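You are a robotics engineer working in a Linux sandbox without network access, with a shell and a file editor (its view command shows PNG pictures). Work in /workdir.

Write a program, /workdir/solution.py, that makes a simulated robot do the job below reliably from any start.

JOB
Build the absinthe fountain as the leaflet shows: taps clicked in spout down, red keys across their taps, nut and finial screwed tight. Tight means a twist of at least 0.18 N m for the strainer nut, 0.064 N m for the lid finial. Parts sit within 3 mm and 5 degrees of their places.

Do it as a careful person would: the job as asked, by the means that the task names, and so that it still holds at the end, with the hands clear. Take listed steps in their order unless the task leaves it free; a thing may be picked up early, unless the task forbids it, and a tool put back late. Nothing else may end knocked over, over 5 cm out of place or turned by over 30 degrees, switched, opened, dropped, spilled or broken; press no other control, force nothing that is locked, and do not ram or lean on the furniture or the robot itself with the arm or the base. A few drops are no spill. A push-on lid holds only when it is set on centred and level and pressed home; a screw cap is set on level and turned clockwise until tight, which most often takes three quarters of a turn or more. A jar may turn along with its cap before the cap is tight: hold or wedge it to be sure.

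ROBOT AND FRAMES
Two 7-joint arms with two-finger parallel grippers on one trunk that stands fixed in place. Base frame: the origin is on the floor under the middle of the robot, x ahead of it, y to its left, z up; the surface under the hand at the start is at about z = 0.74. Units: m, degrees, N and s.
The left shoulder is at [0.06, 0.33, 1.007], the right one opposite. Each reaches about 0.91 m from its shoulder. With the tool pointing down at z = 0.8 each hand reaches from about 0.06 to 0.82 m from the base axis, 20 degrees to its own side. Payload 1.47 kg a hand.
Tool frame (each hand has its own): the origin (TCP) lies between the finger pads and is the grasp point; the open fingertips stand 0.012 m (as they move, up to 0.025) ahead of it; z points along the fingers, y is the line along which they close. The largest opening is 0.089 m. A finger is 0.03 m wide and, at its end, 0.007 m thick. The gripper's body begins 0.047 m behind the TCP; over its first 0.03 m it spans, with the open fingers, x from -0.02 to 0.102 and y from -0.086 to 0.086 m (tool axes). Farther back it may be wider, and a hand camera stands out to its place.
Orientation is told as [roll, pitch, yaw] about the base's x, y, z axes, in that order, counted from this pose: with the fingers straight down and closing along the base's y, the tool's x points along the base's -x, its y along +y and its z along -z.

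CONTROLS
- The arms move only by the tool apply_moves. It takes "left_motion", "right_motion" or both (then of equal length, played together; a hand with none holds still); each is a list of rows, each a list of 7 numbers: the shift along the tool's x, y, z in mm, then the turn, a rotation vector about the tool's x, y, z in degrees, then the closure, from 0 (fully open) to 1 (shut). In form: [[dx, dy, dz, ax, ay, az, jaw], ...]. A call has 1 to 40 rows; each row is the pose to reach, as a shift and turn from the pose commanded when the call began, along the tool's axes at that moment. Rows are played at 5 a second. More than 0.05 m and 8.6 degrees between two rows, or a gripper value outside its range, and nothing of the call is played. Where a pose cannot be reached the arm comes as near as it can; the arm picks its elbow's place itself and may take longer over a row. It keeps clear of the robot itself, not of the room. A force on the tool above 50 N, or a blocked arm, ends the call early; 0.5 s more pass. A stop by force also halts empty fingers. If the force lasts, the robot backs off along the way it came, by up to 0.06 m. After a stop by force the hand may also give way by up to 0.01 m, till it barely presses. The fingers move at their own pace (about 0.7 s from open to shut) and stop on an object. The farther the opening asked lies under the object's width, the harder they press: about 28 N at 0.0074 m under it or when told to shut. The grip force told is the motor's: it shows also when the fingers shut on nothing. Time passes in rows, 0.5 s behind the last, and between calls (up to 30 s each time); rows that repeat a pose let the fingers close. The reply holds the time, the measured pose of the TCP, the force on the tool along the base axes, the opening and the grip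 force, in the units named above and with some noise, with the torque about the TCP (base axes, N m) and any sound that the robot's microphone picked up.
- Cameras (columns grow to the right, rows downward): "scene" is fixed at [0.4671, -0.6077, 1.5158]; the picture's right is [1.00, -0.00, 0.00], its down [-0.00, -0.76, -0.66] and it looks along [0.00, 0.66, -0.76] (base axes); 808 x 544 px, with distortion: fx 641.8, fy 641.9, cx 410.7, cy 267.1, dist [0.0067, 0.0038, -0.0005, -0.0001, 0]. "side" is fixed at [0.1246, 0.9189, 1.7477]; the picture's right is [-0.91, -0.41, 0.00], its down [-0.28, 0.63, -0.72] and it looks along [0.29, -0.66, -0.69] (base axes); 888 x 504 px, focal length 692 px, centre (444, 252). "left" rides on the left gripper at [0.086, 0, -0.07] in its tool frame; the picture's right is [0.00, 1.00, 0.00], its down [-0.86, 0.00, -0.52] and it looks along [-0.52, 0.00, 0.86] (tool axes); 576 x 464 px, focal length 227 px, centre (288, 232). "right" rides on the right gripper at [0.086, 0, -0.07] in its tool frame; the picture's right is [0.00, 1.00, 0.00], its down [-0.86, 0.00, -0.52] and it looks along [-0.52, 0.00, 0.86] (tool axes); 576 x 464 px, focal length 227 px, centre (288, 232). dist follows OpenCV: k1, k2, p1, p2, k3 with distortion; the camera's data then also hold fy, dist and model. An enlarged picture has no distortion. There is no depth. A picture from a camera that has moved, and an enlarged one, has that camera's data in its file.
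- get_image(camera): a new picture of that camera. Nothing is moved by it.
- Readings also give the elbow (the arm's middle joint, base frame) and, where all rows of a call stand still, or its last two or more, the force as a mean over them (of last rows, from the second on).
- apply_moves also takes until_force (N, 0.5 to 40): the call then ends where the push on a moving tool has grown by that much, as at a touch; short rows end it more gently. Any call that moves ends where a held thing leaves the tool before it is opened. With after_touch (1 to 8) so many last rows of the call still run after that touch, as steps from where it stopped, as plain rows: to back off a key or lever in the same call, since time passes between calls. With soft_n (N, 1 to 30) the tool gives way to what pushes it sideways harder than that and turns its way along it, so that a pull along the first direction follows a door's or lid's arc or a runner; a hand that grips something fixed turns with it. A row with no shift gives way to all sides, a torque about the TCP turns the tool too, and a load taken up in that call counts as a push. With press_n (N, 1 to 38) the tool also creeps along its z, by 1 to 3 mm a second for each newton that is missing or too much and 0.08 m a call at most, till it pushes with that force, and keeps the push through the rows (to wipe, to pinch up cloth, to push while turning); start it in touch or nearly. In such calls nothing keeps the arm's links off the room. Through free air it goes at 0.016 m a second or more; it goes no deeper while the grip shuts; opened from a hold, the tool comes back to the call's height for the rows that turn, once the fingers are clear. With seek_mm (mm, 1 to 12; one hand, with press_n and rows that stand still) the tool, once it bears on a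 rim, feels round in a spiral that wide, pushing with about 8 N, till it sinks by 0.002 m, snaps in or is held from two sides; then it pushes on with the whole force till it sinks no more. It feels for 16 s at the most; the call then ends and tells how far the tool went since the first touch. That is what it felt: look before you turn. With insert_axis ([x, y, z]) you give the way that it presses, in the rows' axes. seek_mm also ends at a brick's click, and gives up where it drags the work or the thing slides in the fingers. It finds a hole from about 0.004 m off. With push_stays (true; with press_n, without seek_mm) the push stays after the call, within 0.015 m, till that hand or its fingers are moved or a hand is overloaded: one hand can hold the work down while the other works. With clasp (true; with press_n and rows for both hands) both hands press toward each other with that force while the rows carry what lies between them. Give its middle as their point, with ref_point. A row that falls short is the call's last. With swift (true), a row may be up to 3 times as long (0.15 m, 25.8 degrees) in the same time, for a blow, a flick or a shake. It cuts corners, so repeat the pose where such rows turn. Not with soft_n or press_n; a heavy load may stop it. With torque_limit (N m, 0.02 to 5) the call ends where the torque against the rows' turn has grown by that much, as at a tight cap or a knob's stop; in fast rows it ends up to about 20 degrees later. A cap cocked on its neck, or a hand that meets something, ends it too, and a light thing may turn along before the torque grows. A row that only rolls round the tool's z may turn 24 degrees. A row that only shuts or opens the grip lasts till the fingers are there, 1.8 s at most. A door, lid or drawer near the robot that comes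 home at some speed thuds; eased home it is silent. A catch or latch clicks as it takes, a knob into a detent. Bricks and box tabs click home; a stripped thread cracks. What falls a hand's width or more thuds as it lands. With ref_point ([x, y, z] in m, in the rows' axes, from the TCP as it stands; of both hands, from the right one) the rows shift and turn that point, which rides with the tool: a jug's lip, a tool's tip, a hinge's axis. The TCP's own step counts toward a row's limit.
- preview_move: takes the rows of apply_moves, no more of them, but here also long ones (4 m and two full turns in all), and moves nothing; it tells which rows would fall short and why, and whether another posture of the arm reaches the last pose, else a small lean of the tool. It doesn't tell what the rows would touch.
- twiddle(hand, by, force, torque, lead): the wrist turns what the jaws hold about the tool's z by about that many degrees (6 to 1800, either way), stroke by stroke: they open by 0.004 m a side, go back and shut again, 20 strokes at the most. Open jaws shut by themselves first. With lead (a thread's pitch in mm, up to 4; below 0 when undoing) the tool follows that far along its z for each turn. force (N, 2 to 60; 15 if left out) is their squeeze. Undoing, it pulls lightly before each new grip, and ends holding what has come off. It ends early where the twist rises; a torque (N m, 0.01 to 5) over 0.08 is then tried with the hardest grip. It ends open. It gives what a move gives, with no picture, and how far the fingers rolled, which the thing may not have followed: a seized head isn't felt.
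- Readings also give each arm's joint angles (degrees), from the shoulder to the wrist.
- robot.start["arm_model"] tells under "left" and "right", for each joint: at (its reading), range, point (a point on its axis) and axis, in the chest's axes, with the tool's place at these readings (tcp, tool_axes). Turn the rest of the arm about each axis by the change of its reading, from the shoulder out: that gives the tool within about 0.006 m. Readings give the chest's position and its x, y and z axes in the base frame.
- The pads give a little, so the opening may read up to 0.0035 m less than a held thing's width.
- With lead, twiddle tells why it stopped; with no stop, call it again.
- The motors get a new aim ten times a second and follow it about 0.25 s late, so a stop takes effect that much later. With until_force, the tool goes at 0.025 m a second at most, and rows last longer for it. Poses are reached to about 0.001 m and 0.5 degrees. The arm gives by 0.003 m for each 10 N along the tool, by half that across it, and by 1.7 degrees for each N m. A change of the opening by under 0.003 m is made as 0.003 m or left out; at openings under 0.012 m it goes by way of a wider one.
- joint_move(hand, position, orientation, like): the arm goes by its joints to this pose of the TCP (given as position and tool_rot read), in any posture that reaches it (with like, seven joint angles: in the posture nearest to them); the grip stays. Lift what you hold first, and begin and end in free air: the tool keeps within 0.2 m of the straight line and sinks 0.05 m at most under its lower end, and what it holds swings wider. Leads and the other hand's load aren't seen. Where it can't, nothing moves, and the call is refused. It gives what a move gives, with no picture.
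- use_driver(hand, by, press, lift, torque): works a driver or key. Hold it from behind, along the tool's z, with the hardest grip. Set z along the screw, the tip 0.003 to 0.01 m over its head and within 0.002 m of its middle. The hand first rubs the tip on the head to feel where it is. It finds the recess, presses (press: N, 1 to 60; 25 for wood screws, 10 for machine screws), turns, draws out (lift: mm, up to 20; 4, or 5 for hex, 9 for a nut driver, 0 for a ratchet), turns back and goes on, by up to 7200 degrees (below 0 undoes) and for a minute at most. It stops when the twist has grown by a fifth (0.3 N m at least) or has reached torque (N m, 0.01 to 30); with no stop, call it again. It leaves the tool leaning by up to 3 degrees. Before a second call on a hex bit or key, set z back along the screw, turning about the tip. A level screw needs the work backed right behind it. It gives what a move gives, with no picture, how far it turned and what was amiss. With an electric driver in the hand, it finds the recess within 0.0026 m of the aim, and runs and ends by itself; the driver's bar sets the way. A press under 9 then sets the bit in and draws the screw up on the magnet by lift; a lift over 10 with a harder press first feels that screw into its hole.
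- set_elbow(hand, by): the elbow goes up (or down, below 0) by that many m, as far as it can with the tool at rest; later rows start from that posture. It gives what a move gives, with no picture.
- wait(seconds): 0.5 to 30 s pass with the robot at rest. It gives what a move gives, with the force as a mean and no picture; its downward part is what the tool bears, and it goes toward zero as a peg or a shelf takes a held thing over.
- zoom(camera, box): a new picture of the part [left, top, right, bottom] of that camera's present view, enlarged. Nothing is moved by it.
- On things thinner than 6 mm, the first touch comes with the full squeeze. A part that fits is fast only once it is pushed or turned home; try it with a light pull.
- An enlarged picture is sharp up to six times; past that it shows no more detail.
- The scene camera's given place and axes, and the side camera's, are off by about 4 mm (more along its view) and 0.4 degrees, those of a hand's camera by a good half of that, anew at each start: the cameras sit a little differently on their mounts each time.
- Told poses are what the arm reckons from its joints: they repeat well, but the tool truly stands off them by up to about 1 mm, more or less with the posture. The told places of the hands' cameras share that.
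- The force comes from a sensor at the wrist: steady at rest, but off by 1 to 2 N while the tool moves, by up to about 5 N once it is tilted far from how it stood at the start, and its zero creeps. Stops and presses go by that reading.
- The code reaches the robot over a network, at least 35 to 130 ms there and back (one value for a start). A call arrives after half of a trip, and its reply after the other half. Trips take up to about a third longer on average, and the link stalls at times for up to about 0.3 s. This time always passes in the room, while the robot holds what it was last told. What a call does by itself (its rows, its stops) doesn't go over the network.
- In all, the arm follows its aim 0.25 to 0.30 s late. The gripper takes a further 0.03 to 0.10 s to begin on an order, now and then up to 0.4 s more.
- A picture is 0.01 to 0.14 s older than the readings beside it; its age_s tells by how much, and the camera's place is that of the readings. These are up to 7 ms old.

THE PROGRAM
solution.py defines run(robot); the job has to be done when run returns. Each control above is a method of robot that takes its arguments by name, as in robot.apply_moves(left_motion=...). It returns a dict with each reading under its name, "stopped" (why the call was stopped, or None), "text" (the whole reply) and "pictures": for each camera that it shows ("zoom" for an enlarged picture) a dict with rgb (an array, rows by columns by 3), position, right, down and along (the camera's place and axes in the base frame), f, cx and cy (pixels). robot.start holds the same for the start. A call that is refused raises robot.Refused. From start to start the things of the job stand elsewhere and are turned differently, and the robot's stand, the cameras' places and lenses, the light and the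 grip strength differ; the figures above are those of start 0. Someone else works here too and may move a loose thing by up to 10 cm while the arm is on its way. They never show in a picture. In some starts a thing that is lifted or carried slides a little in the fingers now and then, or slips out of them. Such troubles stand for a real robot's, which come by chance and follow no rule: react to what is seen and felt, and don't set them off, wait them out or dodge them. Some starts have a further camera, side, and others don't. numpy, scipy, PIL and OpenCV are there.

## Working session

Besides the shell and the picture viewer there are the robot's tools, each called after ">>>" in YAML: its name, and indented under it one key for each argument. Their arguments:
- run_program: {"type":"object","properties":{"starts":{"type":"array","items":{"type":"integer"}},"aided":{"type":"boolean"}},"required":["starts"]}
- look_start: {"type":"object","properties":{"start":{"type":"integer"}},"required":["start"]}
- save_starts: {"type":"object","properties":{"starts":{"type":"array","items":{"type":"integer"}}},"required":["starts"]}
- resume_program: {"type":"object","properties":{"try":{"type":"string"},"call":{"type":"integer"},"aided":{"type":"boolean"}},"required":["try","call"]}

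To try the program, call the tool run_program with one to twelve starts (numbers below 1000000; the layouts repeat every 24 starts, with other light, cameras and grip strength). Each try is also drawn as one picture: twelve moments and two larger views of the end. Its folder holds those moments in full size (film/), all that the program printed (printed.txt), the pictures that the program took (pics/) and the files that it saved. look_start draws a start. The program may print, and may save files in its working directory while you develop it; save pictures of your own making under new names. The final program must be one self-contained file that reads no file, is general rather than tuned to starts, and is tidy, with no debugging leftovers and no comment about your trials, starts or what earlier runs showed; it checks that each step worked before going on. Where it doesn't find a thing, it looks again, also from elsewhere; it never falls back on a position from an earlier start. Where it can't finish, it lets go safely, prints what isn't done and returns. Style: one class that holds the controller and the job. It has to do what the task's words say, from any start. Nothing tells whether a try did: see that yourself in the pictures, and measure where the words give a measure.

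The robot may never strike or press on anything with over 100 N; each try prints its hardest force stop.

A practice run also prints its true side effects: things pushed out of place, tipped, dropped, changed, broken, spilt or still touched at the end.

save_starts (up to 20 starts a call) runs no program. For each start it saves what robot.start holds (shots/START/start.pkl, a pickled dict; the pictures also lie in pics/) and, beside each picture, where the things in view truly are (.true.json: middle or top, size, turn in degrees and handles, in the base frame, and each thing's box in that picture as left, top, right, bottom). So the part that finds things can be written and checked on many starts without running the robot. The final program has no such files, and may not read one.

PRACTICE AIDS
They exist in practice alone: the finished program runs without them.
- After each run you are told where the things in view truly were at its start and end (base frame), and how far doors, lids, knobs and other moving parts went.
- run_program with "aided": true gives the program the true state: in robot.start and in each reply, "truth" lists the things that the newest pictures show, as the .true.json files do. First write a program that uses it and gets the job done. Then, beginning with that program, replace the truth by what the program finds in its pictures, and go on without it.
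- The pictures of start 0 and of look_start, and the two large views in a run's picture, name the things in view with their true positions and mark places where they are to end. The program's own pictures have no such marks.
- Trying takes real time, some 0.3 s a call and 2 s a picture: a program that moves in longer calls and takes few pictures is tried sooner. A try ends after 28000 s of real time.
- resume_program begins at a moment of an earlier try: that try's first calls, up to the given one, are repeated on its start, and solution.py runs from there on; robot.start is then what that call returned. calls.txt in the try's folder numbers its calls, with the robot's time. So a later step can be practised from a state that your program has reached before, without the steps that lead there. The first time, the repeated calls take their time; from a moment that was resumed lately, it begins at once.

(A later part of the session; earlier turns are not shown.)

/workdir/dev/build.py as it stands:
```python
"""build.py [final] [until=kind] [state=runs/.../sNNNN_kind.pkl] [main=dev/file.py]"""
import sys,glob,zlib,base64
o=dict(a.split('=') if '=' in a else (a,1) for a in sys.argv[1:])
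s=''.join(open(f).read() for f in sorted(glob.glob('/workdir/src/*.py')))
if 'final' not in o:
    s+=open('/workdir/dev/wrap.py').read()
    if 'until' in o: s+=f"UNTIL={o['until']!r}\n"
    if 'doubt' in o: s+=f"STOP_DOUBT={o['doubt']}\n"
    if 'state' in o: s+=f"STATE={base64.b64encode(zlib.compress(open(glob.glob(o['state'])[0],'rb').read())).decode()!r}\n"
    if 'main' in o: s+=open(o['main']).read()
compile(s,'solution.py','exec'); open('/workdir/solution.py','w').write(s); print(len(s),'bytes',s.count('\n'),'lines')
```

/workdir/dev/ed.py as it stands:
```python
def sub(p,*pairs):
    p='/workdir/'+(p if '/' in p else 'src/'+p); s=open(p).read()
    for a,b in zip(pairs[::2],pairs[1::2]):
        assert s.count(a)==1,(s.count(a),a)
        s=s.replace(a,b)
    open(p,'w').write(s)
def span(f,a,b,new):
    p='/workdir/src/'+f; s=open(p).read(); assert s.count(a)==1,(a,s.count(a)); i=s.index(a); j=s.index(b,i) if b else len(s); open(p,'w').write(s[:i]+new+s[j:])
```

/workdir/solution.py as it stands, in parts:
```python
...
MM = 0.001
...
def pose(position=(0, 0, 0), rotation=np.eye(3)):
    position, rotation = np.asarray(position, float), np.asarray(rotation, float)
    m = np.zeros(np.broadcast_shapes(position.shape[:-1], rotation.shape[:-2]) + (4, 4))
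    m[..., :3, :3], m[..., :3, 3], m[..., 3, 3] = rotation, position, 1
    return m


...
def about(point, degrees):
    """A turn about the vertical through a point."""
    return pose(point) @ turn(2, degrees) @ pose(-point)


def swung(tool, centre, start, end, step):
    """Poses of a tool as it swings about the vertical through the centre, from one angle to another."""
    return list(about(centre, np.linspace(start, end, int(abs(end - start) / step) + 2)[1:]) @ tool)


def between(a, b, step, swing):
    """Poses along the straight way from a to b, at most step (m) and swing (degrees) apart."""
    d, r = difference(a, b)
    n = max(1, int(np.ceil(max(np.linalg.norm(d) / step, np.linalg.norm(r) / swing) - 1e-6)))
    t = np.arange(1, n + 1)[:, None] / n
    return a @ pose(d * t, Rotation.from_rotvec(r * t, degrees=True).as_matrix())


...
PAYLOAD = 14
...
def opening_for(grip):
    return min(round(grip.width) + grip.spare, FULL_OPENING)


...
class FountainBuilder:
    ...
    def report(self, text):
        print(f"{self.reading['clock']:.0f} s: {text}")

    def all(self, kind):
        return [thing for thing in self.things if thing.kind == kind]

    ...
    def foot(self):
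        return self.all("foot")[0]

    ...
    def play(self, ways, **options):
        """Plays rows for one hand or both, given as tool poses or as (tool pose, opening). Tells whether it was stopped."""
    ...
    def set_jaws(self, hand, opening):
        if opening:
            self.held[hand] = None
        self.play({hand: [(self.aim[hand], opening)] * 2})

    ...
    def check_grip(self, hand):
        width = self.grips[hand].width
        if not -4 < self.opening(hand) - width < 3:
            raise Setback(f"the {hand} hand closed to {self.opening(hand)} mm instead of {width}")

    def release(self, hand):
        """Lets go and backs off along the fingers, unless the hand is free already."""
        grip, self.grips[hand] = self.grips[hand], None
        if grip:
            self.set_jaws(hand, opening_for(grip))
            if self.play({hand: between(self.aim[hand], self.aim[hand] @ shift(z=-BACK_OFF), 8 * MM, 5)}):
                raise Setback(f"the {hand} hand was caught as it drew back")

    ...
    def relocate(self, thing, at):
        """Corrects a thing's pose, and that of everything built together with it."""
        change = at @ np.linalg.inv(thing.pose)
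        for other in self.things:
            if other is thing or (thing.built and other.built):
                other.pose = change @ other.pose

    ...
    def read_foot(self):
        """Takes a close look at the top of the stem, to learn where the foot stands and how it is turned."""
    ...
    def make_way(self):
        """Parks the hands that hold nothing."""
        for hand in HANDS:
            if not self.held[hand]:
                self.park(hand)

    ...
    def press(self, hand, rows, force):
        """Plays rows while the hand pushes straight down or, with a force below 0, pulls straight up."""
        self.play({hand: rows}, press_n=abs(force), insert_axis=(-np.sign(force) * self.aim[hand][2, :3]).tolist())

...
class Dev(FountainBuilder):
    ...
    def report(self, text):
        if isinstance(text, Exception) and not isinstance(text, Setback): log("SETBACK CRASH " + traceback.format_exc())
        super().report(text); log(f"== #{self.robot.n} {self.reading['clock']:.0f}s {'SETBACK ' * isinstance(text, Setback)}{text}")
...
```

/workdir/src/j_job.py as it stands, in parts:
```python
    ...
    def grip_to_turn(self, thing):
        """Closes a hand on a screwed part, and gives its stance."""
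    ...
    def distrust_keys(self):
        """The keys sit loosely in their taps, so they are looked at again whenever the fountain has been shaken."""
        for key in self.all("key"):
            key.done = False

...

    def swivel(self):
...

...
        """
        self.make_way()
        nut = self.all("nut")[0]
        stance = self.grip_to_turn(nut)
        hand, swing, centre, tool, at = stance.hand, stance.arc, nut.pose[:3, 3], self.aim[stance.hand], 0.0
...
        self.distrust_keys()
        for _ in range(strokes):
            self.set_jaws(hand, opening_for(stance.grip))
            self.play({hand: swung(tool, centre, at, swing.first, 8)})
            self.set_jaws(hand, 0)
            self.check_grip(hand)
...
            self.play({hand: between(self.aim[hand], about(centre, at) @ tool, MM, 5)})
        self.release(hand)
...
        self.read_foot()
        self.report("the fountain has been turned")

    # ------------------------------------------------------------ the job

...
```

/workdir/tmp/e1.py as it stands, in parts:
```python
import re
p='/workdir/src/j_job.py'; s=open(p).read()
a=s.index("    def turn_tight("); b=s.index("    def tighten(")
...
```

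>>> resume_program:
  try: "069_start21"
  call: 1289
  aided: true

```text
start 21: the program ran to its end; ended at 2853 s after 164 calls; force stops 0; side effects: none; picture: runs/074_start21/film.png
truly, at the start (base frame, m): stem sleeve middle [0.735, 0.212, 0.79], turned -110.0 degrees; tap hub middle [0.56, -0.1, 0.755], turned 99.0 degrees; tap key middle [0.521, -0.158, 0.756], turned 7.0 degrees; tap key middle [0.377, -0.024, 0.756], turned -5.0 degrees; tap key middle [0.485, -0.082, 0.756], turned -7.0 degrees; tap key middle [0.55, -0.227, 0.756], turned 159.0 degrees; bowl seal middle [0.49, -0.02, 0.744], turned -34.0 degrees; fountain bowl middle [0.72, 0.332, 0.782], turned 56.0 degrees; fountain lid middle [0.559, 0.25, 0.765], turned 82.0 degrees; drip tap middle [0.435, 0.294, 0.761], turned -93.0 degrees; drip tap middle [0.432, 0.242, 0.761], turned -93.0 degrees; drip tap middle [0.429, 0.191, 0.761], turned -93.0 degrees; drip tap middle [0.426, 0.139, 0.761], turned -93.0 degrees; strainer nut middle [0.687, -0.053, 0.752], turned 107.0 degrees; lid finial middle [0.766, 0.073, 0.751], turned 36.0 degrees; carrying post middle [0.42, 0.535, 0.825], turned 90.0 degrees
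truly, at the end (base frame, m): stem sleeve middle [0.62, 0.091, 0.83], turned -43.0 degrees; tap hub middle [0.62, 0.091, 0.895], turned 1.0 degrees; tap key middle [0.62, 0.02, 0.906], turned 6.0 degrees; tap key middle [0.548, 0.09, 0.906], turned -84.0 degrees; tap key middle [0.618, 0.162, 0.906], turned -177.0 degrees; tap key middle [0.691, 0.092, 0.906], turned -87.0 degrees; bowl seal middle [0.62, 0.091, 0.914], turned -157.0 degrees; fountain bowl middle [0.621, 0.092, 0.961], turned 130.0 degrees; fountain lid middle [0.559, 0.25, 0.765], turned 82.0 degrees; drip tap middle [0.56, 0.09, 0.889], turned -89.0 degrees; drip tap middle [0.621, 0.031, 0.889], turned 1.0 degrees; drip tap middle [0.679, 0.092, 0.889], turned 91.0 degrees; drip tap middle [0.619, 0.15, 0.889], turned -179.0 degrees; strainer nut middle [0.62, 0.091, 0.957], turned -25.0 degrees; lid finial middle [0.66, -0.155, 0.751], turned 53.0 degrees; fountain foot middle [0.62, 0.091, 0.837], turned 4.0 degrees
2500 s: the fountain has been turned
2611 s: the fountain has been turned
2715 s: the fountain has been turned
2823 s: the fountain has been turned
calls 1448 real 731 cpu 240
```

```bash
cd /workdir; grep -E "^X|^== " runs/074_start21/log.txt | cut -c1-150 | head -40; grep -B1 -A2 "press_n" runs/074_start21/log.txt | grep " apply " | sed 's/.insert_axis.*\]}/}/' | cut -c1-200
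```

```text
X #1289 start hub -91.0 [0.621, 0.092] keys [2, 5, 5, 2] | foot -90 sleeve -136 bowl 40 nut -111
== turning left lean 0 arc 60..-60 cost 4.2
== #1327 2500s the fountain has been turned
X #1327 swivelled hub -156.0 [0.622, 0.092] keys [4, 4, 2, 1] | foot -155 sleeve 159 bowl -26 nut -179
== turning left lean 0 arc 60..-60 cost 4.2
== #1371 2611s the fountain has been turned
X #1371 swivelled hub 135.0 [0.622, 0.091] keys [4, None, 2, 1] | foot 137 sleeve 91 bowl -95 nut 111
== turning left lean 0 arc 50..-70 cost 4.2
== #1409 2715s the fountain has been turned
X #1409 swivelled hub 61.0 [0.621, 0.091] keys [5, 2, 2, 4] | foot 63 sleeve 17 bowl -169 nut 36
== turning left lean 0 arc 30..-90 cost 4.2
== #1448 2823s the fountain has been turned
X #1448 swivelled hub 1.0 [0.62, 0.091] keys [2, 2, 5, 5] | foot 4 sleeve -43 bowl 130 nut -25
#1313 2475.4 apply [(2,[0.0,0.0,0.0,-0.0,0.0,-0.0,1.0])]  l p=[621.5,92.2,995.1] r=[0.0,0.1,179.0] F=[-1.4,2.8,0.6] M=[-0.01,-0.19,0.04] w=25.9  
#1314 2481.8 apply [(29,[0.0,-0.0,0.0,-0.0,-0.0,90.0,1.0])] {'press_n': 14,} l p=[621.3,91.7,999.0] r=[0.2,-0.2,89.1] F=[-1.4,0.6,-12.5] M=[-0.12,-0.26,0.25] w=25.9  
#1315 2483.4 apply [(5,[-0.1,0.2,4.1,0.2,0.2,-0.0,1.0])]  l p=[621.2,91.7,999.1] r=[0.0,0.0,88.7] F=[-2.2,1.0,-4.6] M=[-0.1,-0.06,0.17] w=25.9  
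#1316 2485.5 apply [(2,[0.0,0.0,0.0,-0.0,-0.0,0.0,0.5])]  l p=[621.2,91.7,999.1] r=[0.0,0.0,88.7] F=[-1.5,1.0,0.4] M=[-0.14,-0.24,0.03] w=39.5  
#1357 2586.0 apply [(2,[0.0,0.0,0.0,-0.0,-0.0,0.0,1.0])]  l p=[621.4,92.6,995.9] r=[-0.3,0.0,128.9] F=[1.2,2.3,0.2] M=[-0.2,-0.2,0.11] w=25.5  
#1358 2592.4 apply [(29,[-0.0,0.0,0.0,0.0,-0.0,90.0,1.0])] {'press_n': 14,} l p=[620.5,91.7,999.8] r=[0.3,0.2,39.1] F=[-1.1,1.1,-12.6] M=[-0.15,-0.19,0.23] w=25.9  
#1359 2594.0 apply [(5,[0.1,-0.1,4.3,0.3,-0.2,0.0,1.0])]  l p=[620.4,91.7,999.9] r=[0.1,0.0,38.8] F=[-1.9,0.9,-4.5] M=[-0.05,-0.06,0.12] w=25.9  
#1360 2596.1 apply [(2,[0.0,-0.0,0.0,0.0,-0.0,0.0,0.5])]  l p=[620.4,91.7,999.9] r=[0.1,0.0,38.8] F=[-1.1,0.9,0.5] M=[-0.14,-0.19,0.03] w=39.5  
#1394 2688.9 apply [(2,[0.0,0.0,0.0,-0.0,0.0,-0.0,1.0])]  l p=[620.5,91.5,994.4] r=[0.0,0.0,-115.1] F=[1.3,-0.7,1.1] M=[-0.07,-0.25,-0.03] w=25.9  
#1395 2695.3 apply [(29,[0.0,0.0,0.0,-0.0,0.0,90.0,1.0])] {'press_n': 14,} l p=[619.4,92.4,995.4] r=[0.1,-0.2,155.3] F=[-1.4,0.9,-14.1] M=[-0.07,-0.25,0.35] w=25.5  
#1396 2696.3 apply [(2,[0.2,0.3,1.0,0.1,0.2,0.0,1.0])]  l p=[619.4,92.4,995.4] r=[0.1,-0.2,155.1] F=[-0.6,2.5,-12.6] M=[-0.15,-0.15,0.23] w=25.5  
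#1397 2698.3 apply [(2,[0.0,0.0,0.0,0.0,0.0,0.0,0.5])]  l p=[619.5,92.3,995.8] r=[0.1,-0.1,155.1] F=[-1.7,0.7,0.2] M=[-0.11,-0.28,0.03] w=39.5  
#1435 2797.6 apply [(2,[0.0,0.0,0.0,0.0,0.0,0.0,1.0])]  l p=[620.1,92.4,995.4] r=[0.1,-0.1,-44.3] F=[0.2,2.0,0.1] M=[-0.16,-0.25,0.06] w=25.5  
#1436 2804.0 apply [(29,[0.0,0.0,0.0,0.0,0.0,90.0,1.0])] {'press_n': 14,} l p=[619.8,92.1,1000.1] r=[0.0,0.0,-133.7] F=[-1.2,1.0,-12.3] M=[-0.16,-0.22,0.36] w=25.9  
#1437 2805.6 apply [(5,[-0.2,0.1,4.8,-0.0,-0.0,0.0,1.0])]  l p=[619.9,92.1,1000.2] r=[-0.1,0.1,-134.1] F=[-2.5,3.0,-2.7] M=[-0.07,-0.1,0.17] w=25.9  
#1438 2806.8 apply [(2,[0.0,0.0,0.0,0.0,0.0,0.0,0.5])]  l p=[620.2,91.5,999.9] r=[-0.1,0.1,-134.1] F=[-1.8,0.6,0.4] M=[-0.09,-0.29,0.03] w=39.5  
```

```bash
cd /workdir/dev; python3 - <<'EOF'
from ed import *
span('j_job.py','''    def swivel(self):''','''    # ------------------------------------------------------------ the job''','''    def swivel(self):
        """Takes some of the fountain's weight by its tight nut and gives it about a quarter turn, which brings the far tap to the side.

        The hand turns farther than that, since the pads slip a little.
        """
        self.make_way()
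        nut = self.all("nut")[0]
        stance = self.grip_to_turn(nut)
        hand, swing, centre, tool, at = stance.hand, stance.arc, nut.pose[:3, 3], self.aim[stance.hand], 0.0
        strokes = int(np.ceil(110 / (swing.first - swing.last)))
        self.distrust_keys()
        for _ in range(strokes):
            self.set_jaws(hand, opening_for(stance.grip))
            self.play({hand: swung(tool, centre, at, swing.first, 8)})
            self.set_jaws(hand, 0)
            self.check_grip(hand)
            at = swing.first - 110 / strokes
            self.press(hand, [self.aim[hand]] * 10 + swung(tool, centre, swing.first, at, 5), -PAYLOAD)
            self.play({hand: between(self.aim[hand], about(centre, at) @ tool, MM, 5)})
        self.release(hand)
        self.relocate(self.foot, about(centre, -90) @ self.foot.pose)
        self.read_foot()
        self.report("the fountain has been turned")

''')
EOF
cd ..; python3 dev/build.py; cp -r src bak/src_075; python3 -m pyflakes solution.py 2>/dev/null | head
```

```text
127419 bytes 2486 lines
```

>>> run_program:
  starts: [47,71,72,73,74,75]

```text
start 47: the program ran to its end; ended at 2841 s after 1607 calls; force stops 0; side effects: none; picture: runs/075_start47/film.png
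truly, at the start (base frame, m): stem sleeve middle [0.577, -0.378, 0.79], turned 22.0 degrees; tap hub middle [0.688, -0.341, 0.755], turned 46.0 degrees; tap key middle [0.577, -0.149, 0.756], turned 3.0 degrees; tap key middle [0.837, -0.126, 0.756], turned -73.0 degrees; tap key middle [0.585, -0.099, 0.756], turned 131.0 degrees; tap key middle [0.498, -0.034, 0.756], turned -150.0 degrees; bowl seal middle [0.583, -0.252, 0.744], turned 76.0 degrees; fountain bowl middle [0.725, -0.222, 0.782], turned -165.0 degrees; fountain lid middle [0.724, 0.14, 0.765], turned -55.0 degrees; drip tap middle [0.544, 0.232, 0.761], turned -79.0 degrees; drip tap middle [0.554, 0.181, 0.761], turned -79.0 degrees; drip tap middle [0.564, 0.13, 0.761], turned -79.0 degrees; drip tap middle [0.575, 0.079, 0.761], turned -79.0 degrees; strainer nut middle [0.841, 0.032, 0.752], turned -178.0 degrees; lid finial middle [0.781, -0.347, 0.751], turned -161.0 degrees; key holder middle [0.52, -0.195, 0.748], turned -90.0 degrees
truly, at the end (base frame, m): stem sleeve middle [0.632, -0.042, 0.83], turned 164.0 degrees; tap hub middle [0.633, -0.043, 0.895], turned 9.0 degrees; tap key middle [0.703, -0.031, 0.906], turned -82.0 degrees; tap key middle [0.644, -0.113, 0.906], turned -171.0 degrees; tap key middle [0.563, -0.054, 0.906], turned 100.0 degrees; tap key middle [0.621, 0.028, 0.906], turned -170.0 degrees; bowl seal middle [0.633, -0.043, 0.914], turned 115.0 degrees; fountain bowl middle [0.633, -0.042, 0.961], turned -107.0 degrees; fountain lid middle [0.634, -0.043, 1.022], turned -103.0 degrees; drip tap middle [0.574, -0.052, 0.889], turned -81.0 degrees; drip tap middle [0.623, 0.016, 0.889], turned -171.0 degrees; drip tap middle [0.691, -0.033, 0.889], turned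 99.0 degrees; drip tap middle [0.642, -0.101, 0.889], turned 9.0 degrees; strainer nut middle [0.633, -0.043, 0.957], turned 29.0 degrees; lid finial middle [0.634, -0.043, 1.053], turned 94.0 degrees; carrying post middle [0.52, 0.385, 0.825], turned 90.0 degrees
408 s: the sleeve sits: 0.7 mm, 0.4 degrees
501 s: the hub sits: 2.4 mm, 0.3 degrees
887 s: the tap sits: 1.0 mm, 0.2 degrees
1017 s: the tap sits: 1.2 mm, 0.5 degrees
1148 s: the tap sits: 1.0 mm, 1.0 degrees
1280 s: the tap sits: 0.4 mm, 0.8 degrees
1364 s: the hub is in the middle of its play
1470 s: the key sits: 0.7 mm, 1.7 degrees
1548 s: the key sits: 0.2 mm, 0.9 degrees
1617 s: the key sits: 0.7 mm, 0.1 degrees
1689 s: the key sits: 0.3 mm, 1.5 degrees
1755 s: the seal sits: 0.6 mm, 0.5 degrees
1833 s: the bowl sits: 0.6 mm, 0.1 degrees
2153 s: the nut is tight at 0.30 N m
2165 s: the nut sits: 0.6 mm, 1.2 degrees
2233 s: the key sits: 0.9 mm, 0.4 degrees
2253 s: the key sits: 0.4 mm, 1.1 degrees
2276 s: the key sits: 0.4 mm, 0.5 degrees
2298 s: the key sits: 0.7 mm, 1.0 degrees
2377 s: the lid sits: 1.3 mm, 0.4 degrees
2691 s: the finial is tight at 0.14 N m
2702 s: the finial sits: 0.4 mm, 0.3 degrees
2767 s: the key sits: 0.8 mm, 0.7 degrees
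2786 s: the key sits: 0.6 mm, 0.8 degrees
2810 s: the key sits: 0.1 mm, 0.1 degrees
2832 s: the key sits: 0.8 mm, 1.5 degrees
2841 s: the fountain is built
calls 1607 real 4415 cpu 691

start 71: the program ran to its end; ended at 2983 s after 1658 calls; force stops 0; side effects: none; picture: runs/075_start71/film.png
truly, at the start (base frame, m): stem sleeve middle [0.577, -0.378, 0.79], turned 22.0 degrees; tap hub middle [0.688, -0.341, 0.755], turned 46.0 degrees; tap key middle [0.577, -0.149, 0.756], turned 3.0 degrees; tap key middle [0.837, -0.126, 0.756], turned -73.0 degrees; tap key middle [0.585, -0.1, 0.756], turned 131.0 degrees; tap key middle [0.498, -0.035, 0.756], turned -150.0 degrees; bowl seal middle [0.582, -0.252, 0.744], turned 76.0 degrees; fountain bowl middle [0.724, -0.223, 0.782], turned -165.0 degrees; fountain lid middle [0.724, 0.14, 0.765], turned -55.0 degrees; drip tap middle [0.544, 0.231, 0.761], turned -79.0 degrees; drip tap middle [0.554, 0.18, 0.761], turned -79.0 degrees; drip tap middle [0.564, 0.129, 0.761], turned -79.0 degrees; drip tap middle [0.575, 0.078, 0.761], turned -79.0 degrees; strainer nut middle [0.841, 0.032, 0.752], turned -178.0 degrees; lid finial middle [0.781, -0.347, 0.751], turned -161.0 degrees; key holder middle [0.52, -0.195, 0.748], turned -90.0 degrees
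truly, at the end (base frame, m): stem sleeve middle [0.628, -0.047, 0.83], turned 156.0 degrees; tap hub middle [0.629, -0.046, 0.895], turned 91.0 degrees; tap key middle [0.7, -0.045, 0.906], turned -89.0 degrees; tap key middle [0.631, -0.117, 0.906], turned 2.0 degrees; tap key middle [0.558, -0.047, 0.906], turned 91.0 degrees; tap key middle [0.628, 0.025, 0.906], turned -178.0 degrees; bowl seal middle [0.628, -0.047, 0.914], turned 146.0 degrees; fountain bowl middle [0.629, -0.046, 0.961], turned -113.0 degrees; fountain lid middle [0.63, -0.047, 1.022], turned -102.0 degrees; drip tap middle [0.628, 0.013, 0.889], turned -179.0 degrees; drip tap middle [0.569, -0.047, 0.889], turned -89.0 degrees; drip tap middle [0.688, -0.045, 0.889], turned 91.0 degrees; drip tap middle [0.63, -0.106, 0.889], turned 1.0 degrees; strainer nut middle [0.629, -0.046, 0.957], turned -44.0 degrees; lid finial middle [0.63, -0.047, 1.053], turned 92.0 degrees; carrying post middle [0.52, 0.385, 0.825], turned 90.0 degrees
374 s: the sleeve sits: 0.3 mm, 0.3 degrees
425 s: the hub isn't where it was
618 s: the hub sits: 2.5 mm, 0.2 degrees
1041 s: the tap sits: 0.9 mm, 0.5 degrees
1183 s: the tap sits: 0.8 mm, 0.2 degrees
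1324 s: the tap sits: 0.5 mm, 0.4 degrees
1447 s: the tap sits: 0.5 mm, 1.2 degrees
1539 s: the hub is in the middle of its play
1639 s: the key sits: 1.3 mm, 1.1 degrees
1714 s: the key sits: 0.7 mm, 1.0 degrees
1779 s: the key sits: 0.9 mm, 2.0 degrees
1849 s: the key sits: 0.6 mm, 0.1 degrees
1923 s: the seal sits: 1.2 mm, 0.4 degrees
1988 s: the bowl sits: 1.0 mm, 0.1 degrees
2306 s: the nut is tight at 0.42 N m
2317 s: the nut sits: 1.5 mm, 0.8 degrees
2380 s: the key sits: 2.4 mm, 0.1 degrees
2402 s: the key sits: 0.4 mm, 2.0 degrees
2423 s: the key sits: 0.3 mm, 0.3 degrees
2443 s: the key sits: 0.4 mm, 0.9 degrees
2510 s: the lid sits: 1.8 mm, 0.2 degrees
2820 s: the finial is tight at 0.20 N m
2833 s: the finial sits: 0.5 mm, 0.3 degrees
2897 s: the key sits: 2.4 mm, 0.1 degrees
2922 s: the key sits: 0.7 mm, 1.3 degrees
2948 s: the key sits: 0.5 mm, 1.0 degrees
2973 s: the key sits: 0.5 mm, 1.1 degrees
2983 s: the fountain is built
calls 1658 real 4433 cpu 670

start 72: the program ran to its end; ended at 3126 s after 1660 calls; force stops 0; side effects: none; picture: runs/075_start72/film.png
truly, at the start (base frame, m): stem sleeve middle [0.747, 0.102, 0.79], turned -127.0 degrees; tap hub middle [0.734, -0.205, 0.755], turned 86.0 degrees; tap key middle [0.484, -0.231, 0.756], turned -24.0 degrees; tap key middle [0.375, -0.135, 0.756], turned 171.0 degrees; tap key middle [0.716, 0.025, 0.756], turned 16.0 degrees; tap key middle [0.496, 0.023, 0.756], turned -84.0 degrees; bowl seal middle [0.542, -0.246, 0.744], turned -179.0 degrees; fountain bowl middle [0.7, 0.233, 0.782], turned -132.0 degrees; fountain lid middle [0.547, 0.33, 0.765], turned 90.0 degrees; drip tap middle [0.418, 0.281, 0.761], turned -84.0 degrees; drip tap middle [0.424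, 0.229, 0.761], turned -84.0 degrees; drip tap middle [0.429, 0.177, 0.761], turned -84.0 degrees; drip tap middle [0.434, 0.126, 0.761], turned -84.0 degrees; strainer nut middle [0.523, -0.067, 0.752], turned -173.0 degrees; lid finial middle [0.653, -0.169, 0.751], turned 165.0 degrees; tap holder middle [0.432, 0.204, 0.748], turned -84.0 degrees
truly, at the end (base frame, m): stem sleeve middle [0.619, 0.037, 0.83], turned -133.0 degrees; tap hub middle [0.619, 0.038, 0.895], turned 92.0 degrees; tap key middle [0.549, 0.035, 0.906], turned -88.0 degrees; tap key middle [0.617, 0.109, 0.906], turned -177.0 degrees; tap key middle [0.623, -0.033, 0.906], turned 4.0 degrees; tap key middle [0.69, 0.041, 0.906], turned -86.0 degrees; bowl seal middle [0.62, 0.038, 0.914], turned -146.0 degrees; fountain bowl middle [0.62, 0.038, 0.961], turned -172.0 degrees; fountain lid middle [0.62, 0.037, 1.022], turned 33.0 degrees; drip tap middle [0.617, 0.097, 0.889], turned -178.0 degrees; drip tap middle [0.679, 0.04, 0.889], turned 92.0 degrees; drip tap middle [0.622, -0.022, 0.889], turned 2.0 degrees; drip tap middle [0.56, 0.035, 0.889], turned -88.0 degrees; strainer nut middle [0.619, 0.038, 0.957], turned -51.0 degrees; lid finial middle [0.62, 0.037, 1.053], turned -154.0 degrees; carrying post middle [0.42, 0.485, 0.825], turned 90.0 degrees
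261 s: the sleeve stops 23 mm short of its seat
330 s: the sleeve sits: 1.1 mm, 0.4 degrees
478 s: the hub slipped out of the right hand
713 s: the hub sits: 2.7 mm, 0.5 degrees
891 s: the tap sits: 2.3 mm, 0.3 degrees
1040 s: the tap sits: 1.1 mm, 0.6 degrees
1176 s: the tap sits: 2.0 mm, 0.4 degrees
1299 s: the tap sits: 0.6 mm, 0.5 degrees
1391 s: the hub is in the middle of its play
1512 s: the key sits: 0.4 mm, 0.9 degrees
1593 s: the key sits: 0.2 mm, 1.1 degrees
1685 s: the key sits: 0.3 mm, 0.8 degrees
1716 s: the key slipped out of the right hand
1828 s: no hand can get the key to its seat
2056 s: the key sits: 0.8 mm, 0.1 degrees
2131 s: the seal sits: 1.0 mm, 0.3 degrees
2201 s: the bowl sits: 0.9 mm, 0.2 degrees
2538 s: the nut is tight at 0.32 N m
2552 s: the nut sits: 0.7 mm, 0.9 degrees
2613 s: the key sits: 0.8 mm, 0.8 degrees
2635 s: the key sits: 0.5 mm, 0.8 degrees
2659 s: the key sits: 1.5 mm, 0.6 degrees
2680 s: the key sits: 0.6 mm, 1.4 degrees
2746 s: the lid sits: 1.7 mm, 0.1 degrees
2968 s: the finial is tight at 0.15 N m
2980 s: the finial sits: 0.3 mm, 0.1 degrees
3053 s: the key sits: 0.9 mm, 0.7 degrees
3075 s: the key sits: 0.4 mm, 0.9 degrees
3098 s: the key sits: 0.2 mm, 1.2 degrees
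3117 s: the key sits: 0.3 mm, 0.4 degrees
3126 s: the fountain is built
calls 1660 real 4792 cpu 799

start 73: the program ran to its end; ended at 2563 s after 1386 calls; force stops 0; side effects: none; picture: runs/075_start73/film.png
truly, at the start (base frame, m): stem sleeve middle [0.758, -0.152, 0.79], turned -146.0 degrees; tap hub middle [0.515, -0.19, 0.755], turned 87.0 degrees; tap key middle [0.365, -0.269, 0.756], turned -74.0 degrees; tap key middle [0.474, -0.392, 0.756], turned -118.0 degrees; tap key middle [0.525, -0.257, 0.756], turned 75.0 degrees; tap key middle [0.661, -0.167, 0.756], turned -70.0 degrees; bowl seal middle [0.572, -0.321, 0.744], turned 132.0 degrees; fountain bowl middle [0.625, 0.091, 0.782], turned 80.0 degrees; fountain lid middle [0.631, 0.269, 0.765], turned 161.0 degrees; drip tap middle [0.418, 0.15, 0.761], turned -89.0 degrees; drip tap middle [0.419, 0.098, 0.761], turned -89.0 degrees; drip tap middle [0.419, 0.046, 0.761], turned -89.0 degrees; drip tap middle [0.42, -0.006, 0.761], turned -89.0 degrees; strainer nut middle [0.768, -0.081, 0.752], turned 64.0 degrees; lid finial middle [0.684, -0.259, 0.751], turned -122.0 degrees; tap holder middle [0.425, 0.072, 0.748], turned -89.0 degrees
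truly, at the end (base frame, m): stem sleeve middle [0.622, -0.058, 0.83], turned -131.0 degrees; tap hub middle [0.622, -0.058, 0.895], turned -88.0 degrees; tap key middle [0.693, -0.056, 0.906], turned 90.0 degrees; tap key middle [0.625, -0.129, 0.906], turned -177.0 degrees; tap key middle [0.551, -0.06, 0.906], turned 93.0 degrees; tap key middle [0.619, 0.013, 0.906], turned -176.0 degrees; bowl seal middle [0.622, -0.058, 0.914], turned 119.0 degrees; fountain bowl middle [0.622, -0.058, 0.961], turned 79.0 degrees; fountain lid middle [0.622, -0.059, 1.022], turned 129.0 degrees; drip tap middle [0.62, 0.001, 0.889], turned -178.0 degrees; drip tap middle [0.562, -0.06, 0.889], turned -88.0 degrees; drip tap middle [0.624, -0.118, 0.889], turned 2.0 degrees; drip tap middle [0.681, -0.056, 0.889], turned 92.0 degrees; strainer nut middle [0.622, -0.059, 0.957], turned -163.0 degrees; lid finial middle [0.622, -0.059, 1.053], turned -152.0 degrees; carrying post middle [0.42, 0.385, 0.825], turned 90.0 degrees
273 s: the sleeve sits: 0.4 mm, 0.2 degrees
389 s: the hub sits: 0.7 mm, 0.1 degrees
561 s: the tap sits: 1.4 mm, 0.5 degrees
714 s: the tap sits: 0.5 mm, 0.6 degrees
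864 s: the tap sits: 0.7 mm, 1.6 degrees
996 s: the tap sits: 0.9 mm, 0.9 degrees
1091 s: the hub is in the middle of its play
1196 s: the key is off its seat: 0.9 mm, 3.4 degrees
1219 s: the key sits: 0.9 mm, 2.3 degrees
1294 s: the key sits: 0.7 mm, 1.9 degrees
1362 s: the key sits: 0.6 mm, 0.7 degrees
1446 s: the key sits: 0.9 mm, 0.1 degrees
1510 s: the seal sits: 0.8 mm, 0.5 degrees
1590 s: the bowl sits: 0.6 mm, 0.1 degrees
1950 s: the nut is tight at 0.26 N m
1961 s: the nut sits: 0.8 mm, 0.9 degrees
2026 s: the key sits: 0.8 mm, 0.5 degrees
2051 s: the key sits: 0.4 mm, 2.7 degrees
2071 s: the key sits: 0.5 mm, 0.9 degrees
2091 s: the key sits: 0.3 mm, 1.7 degrees
2161 s: the lid sits: 0.4 mm, 0.2 degrees
2407 s: the finial is tight at 0.13 N m
2420 s: the finial sits: 0.3 mm, 0.2 degrees
2488 s: the key sits: 1.0 mm, 0.1 degrees
2509 s: the key sits: 0.5 mm, 1.9 degrees
2534 s: the key sits: 0.6 mm, 0.9 degrees
2555 s: the key sits: 0.3 mm, 1.9 degrees
2563 s: the fountain is built
calls 1386 real 4180 cpu 577

start 74: the program ran to its end; ended at 2610 s after 1428 calls; force stops 0; side effects: none; picture: runs/075_start74/film.png
truly, at the start (base frame, m): stem sleeve middle [0.806, -0.034, 0.79], turned 6.0 degrees; tap hub middle [0.645, -0.215, 0.755], turned -131.0 degrees; tap key middle [0.646, -0.287, 0.756], turned 138.0 degrees; tap key middle [0.514, -0.349, 0.756], turned 62.0 degrees; tap key middle [0.788, -0.09, 0.756], turned 0.0 degrees; tap key middle [0.425, -0.217, 0.756], turned 164.0 degrees; bowl seal middle [0.77, -0.292, 0.744], turned -82.0 degrees; fountain bowl middle [0.734, 0.113, 0.782], turned -141.0 degrees; fountain lid middle [0.683, 0.269, 0.765], turned -89.0 degrees; drip tap middle [0.469, 0.175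, 0.761], turned -81.0 degrees; drip tap middle [0.477, 0.123, 0.761], turned -81.0 degrees; drip tap middle [0.485, 0.072, 0.761], turned -81.0 degrees; drip tap middle [0.492, 0.02, 0.761], turned -81.0 degrees; strainer nut middle [0.545, -0.157, 0.752], turned -152.0 degrees; lid finial middle [0.731, -0.218, 0.751], turned -39.0 degrees; tap holder middle [0.487, 0.098, 0.748], turned -81.0 degrees
truly, at the end (base frame, m): stem sleeve middle [0.67, -0.06, 0.83], turned 14.0 degrees; tap hub middle [0.67, -0.06, 0.895], turned -179.0 degrees; tap key middle [0.742, -0.058, 0.906], turned 91.0 degrees; tap key middle [0.598, -0.061, 0.906], turned 90.0 degrees; tap key middle [0.669, 0.011, 0.906], turned 3.0 degrees; tap key middle [0.672, -0.131, 0.906], turned 0.0 degrees; bowl seal middle [0.67, -0.06, 0.914], turned -27.0 degrees; fountain bowl middle [0.671, -0.059, 0.961], turned -149.0 degrees; fountain lid middle [0.671, -0.058, 1.022], turned -151.0 degrees; drip tap middle [0.671, -0.119, 0.889], turned 1.0 degrees; drip tap middle [0.611, -0.061, 0.889], turned -89.0 degrees; drip tap middle [0.669, 0.0, 0.889], turned -179.0 degrees; drip tap middle [0.729, -0.059, 0.889], turned 91.0 degrees; strainer nut middle [0.67, -0.06, 0.957], turned -3.0 degrees; lid finial middle [0.671, -0.058, 1.053], turned 146.0 degrees; carrying post middle [0.47, 0.385, 0.825], turned 90.0 degrees
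208 s: the sleeve sits: 0.6 mm, 0.2 degrees
307 s: the hub sits: 2.4 mm, 0.3 degrees
466 s: the tap sits: 1.5 mm, 0.4 degrees
599 s: the tap sits: 0.9 mm, 0.6 degrees
729 s: the tap sits: 1.6 mm, 0.3 degrees
852 s: the tap sits: 1.2 mm, 0.5 degrees
945 s: the hub is in the middle of its play
1042 s: the key sits: 1.0 mm, 1.8 degrees
1120 s: the key sits: 0.6 mm, 0.3 degrees
1198 s: the key sits: 1.2 mm, 0.3 degrees
1274 s: the key sits: 1.0 mm, 0.8 degrees
1362 s: the seal sits: 0.9 mm, 0.2 degrees
1446 s: the bowl sits: 1.2 mm, 0.2 degrees
1786 s: the nut is tight at 0.42 N m
1797 s: the nut sits: 1.0 mm, 1.0 degrees
1863 s: the key is off its seat: 0.4 mm, 13.8 degrees
1906 s: the key sits: 0.4 mm, 1.9 degrees
1928 s: the key sits: 0.3 mm, 2.6 degrees
1950 s: the key is off its seat: 0.2 mm, 4.2 degrees
1991 s: the key sits: 0.4 mm, 0.8 degrees
2010 s: the key sits: 1.0 mm, 0.6 degrees
2074 s: the lid sits: 1.4 mm, 0.1 degrees
2396 s: the finial is tight at 0.12 N m
2410 s: the finial sits: 0.2 mm, 0.5 degrees
2476 s: the key is off its seat: 5.4 mm, 2.2 degrees
2518 s: the key sits: 0.4 mm, 1.7 degrees
2541 s: the key sits: 0.5 mm, 1.4 degrees
2570 s: the key sits: 1.3 mm, 0.8 degrees
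2598 s: the key sits: 0.7 mm, 0.2 degrees
2610 s: the fountain is built
calls 1428 real 4123 cpu 530

start 75: the program ran to its end; ended at 2840 s after 1494 calls; force stops 0; side effects: none; picture: runs/075_start75/film.png
truly, at the start (base frame, m): stem sleeve middle [0.698, 0.091, 0.79], turned 7.0 degrees; tap hub middle [0.724, -0.171, 0.755], turned 164.0 degrees; tap key middle [0.376, -0.33, 0.756], turned 42.0 degrees; tap key middle [0.469, -0.325, 0.756], turned 162.0 degrees; tap key middle [0.5, -0.055, 0.756], turned 6.0 degrees; tap key middle [0.471, -0.204, 0.756], turned -47.0 degrees; bowl seal middle [0.769, -0.275, 0.744], turned 27.0 degrees; fountain bowl middle [0.71, 0.189, 0.782], turned 90.0 degrees; fountain lid middle [0.567, 0.194, 0.765], turned 78.0 degrees; drip tap middle [0.412, 0.195, 0.761], turned -86.0 degrees; drip tap middle [0.416, 0.143, 0.761], turned -86.0 degrees; drip tap middle [0.42, 0.091, 0.761], turned -86.0 degrees; drip tap middle [0.423, 0.04, 0.761], turned -86.0 degrees; strainer nut middle [0.578, -0.238, 0.752], turned -43.0 degrees; lid finial middle [0.494, -0.15, 0.751], turned 78.0 degrees; tap holder middle [0.424, 0.118, 0.748], turned -86.0 degrees
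truly, at the end (base frame, m): stem sleeve middle [0.621, -0.011, 0.83], turned -10.0 degrees; tap hub middle [0.621, -0.011, 0.895], turned 178.0 degrees; tap key middle [0.55, -0.009, 0.906], turned -101.0 degrees; tap key middle [0.619, -0.082, 0.906], turned -8.0 degrees; tap key middle [0.692, -0.013, 0.906], turned -95.0 degrees; tap key middle [0.624, 0.061, 0.906], turned 173.0 degrees; bowl seal middle [0.621, -0.01, 0.914], turned 82.0 degrees; fountain bowl middle [0.621, -0.01, 0.961], turned 55.0 degrees; fountain lid middle [0.624, -0.016, 1.026], turned 76.0 degrees; drip tap middle [0.623, 0.049, 0.889], turned 178.0 degrees; drip tap middle [0.619, -0.07, 0.889], turned -2.0 degrees; drip tap middle [0.68, -0.013, 0.889], turned 88.0 degrees; drip tap middle [0.562, -0.009, 0.889], turned -92.0 degrees; strainer nut middle [0.621, -0.011, 0.957], turned 148.0 degrees; lid finial middle [0.611, 0.156, 0.751], turned -101.0 degrees; carrying post middle [0.42, 0.435, 0.825], turned 90.0 degrees
210 s: the sleeve sits: 1.6 mm, 0.5 degrees
317 s: the hub sits: 1.2 mm, 0.5 degrees
488 s: the tap sits: 0.8 mm, 0.4 degrees
618 s: the tap sits: 1.2 mm, 0.1 degrees
766 s: the tap sits: 1.1 mm, 0.9 degrees
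915 s: the tap sits: 0.6 mm, 0.7 degrees
1013 s: the hub is in the middle of its play
1123 s: the key sits: 0.6 mm, 0.4 degrees
1192 s: the key sits: 0.5 mm, 0.4 degrees
1268 s: the key sits: 0.6 mm, 0.2 degrees
1339 s: the key sits: 0.6 mm, 0.3 degrees
1417 s: the seal sits: 0.9 mm, 0.2 degrees
1440 s: the bowl isn't where it was
1624 s: the bowl sits: 1.0 mm, 0.1 degrees
1816 s: the hub is in the middle of its play
2031 s: the nut is tight at 0.31 N m
2045 s: the nut sits: 1.2 mm, 1.4 degrees
2111 s: the key is off its seat: 0.6 mm, 13.2 degrees
2152 s: the key sits: 0.8 mm, 1.6 degrees
2174 s: the key is off its seat: 0.5 mm, 3.7 degrees
2217 s: the key sits: 0.7 mm, 1.2 degrees
2240 s: the key sits: 0.3 mm, 0.8 degrees
2262 s: the key sits: 0.6 mm, 1.0 degrees
2326 s: the lid sits: 2.3 mm, 0.3 degrees
2393 s: the finial isn't seen in the hand as it should be
2416 s: the finial isn't seen in the hand as it should be
2442 s: the finial isn't seen in the hand as it should be
2638 s: the finial isn't seen in the hand as it should be
2662 s: the finial isn't seen in the hand as it should be
2687 s: the finial isn't seen in the hand as it should be
2833 s: the finial slipped out of the left hand
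2840 s: not done: finial
calls 1494 real 4288 cpu 798
```

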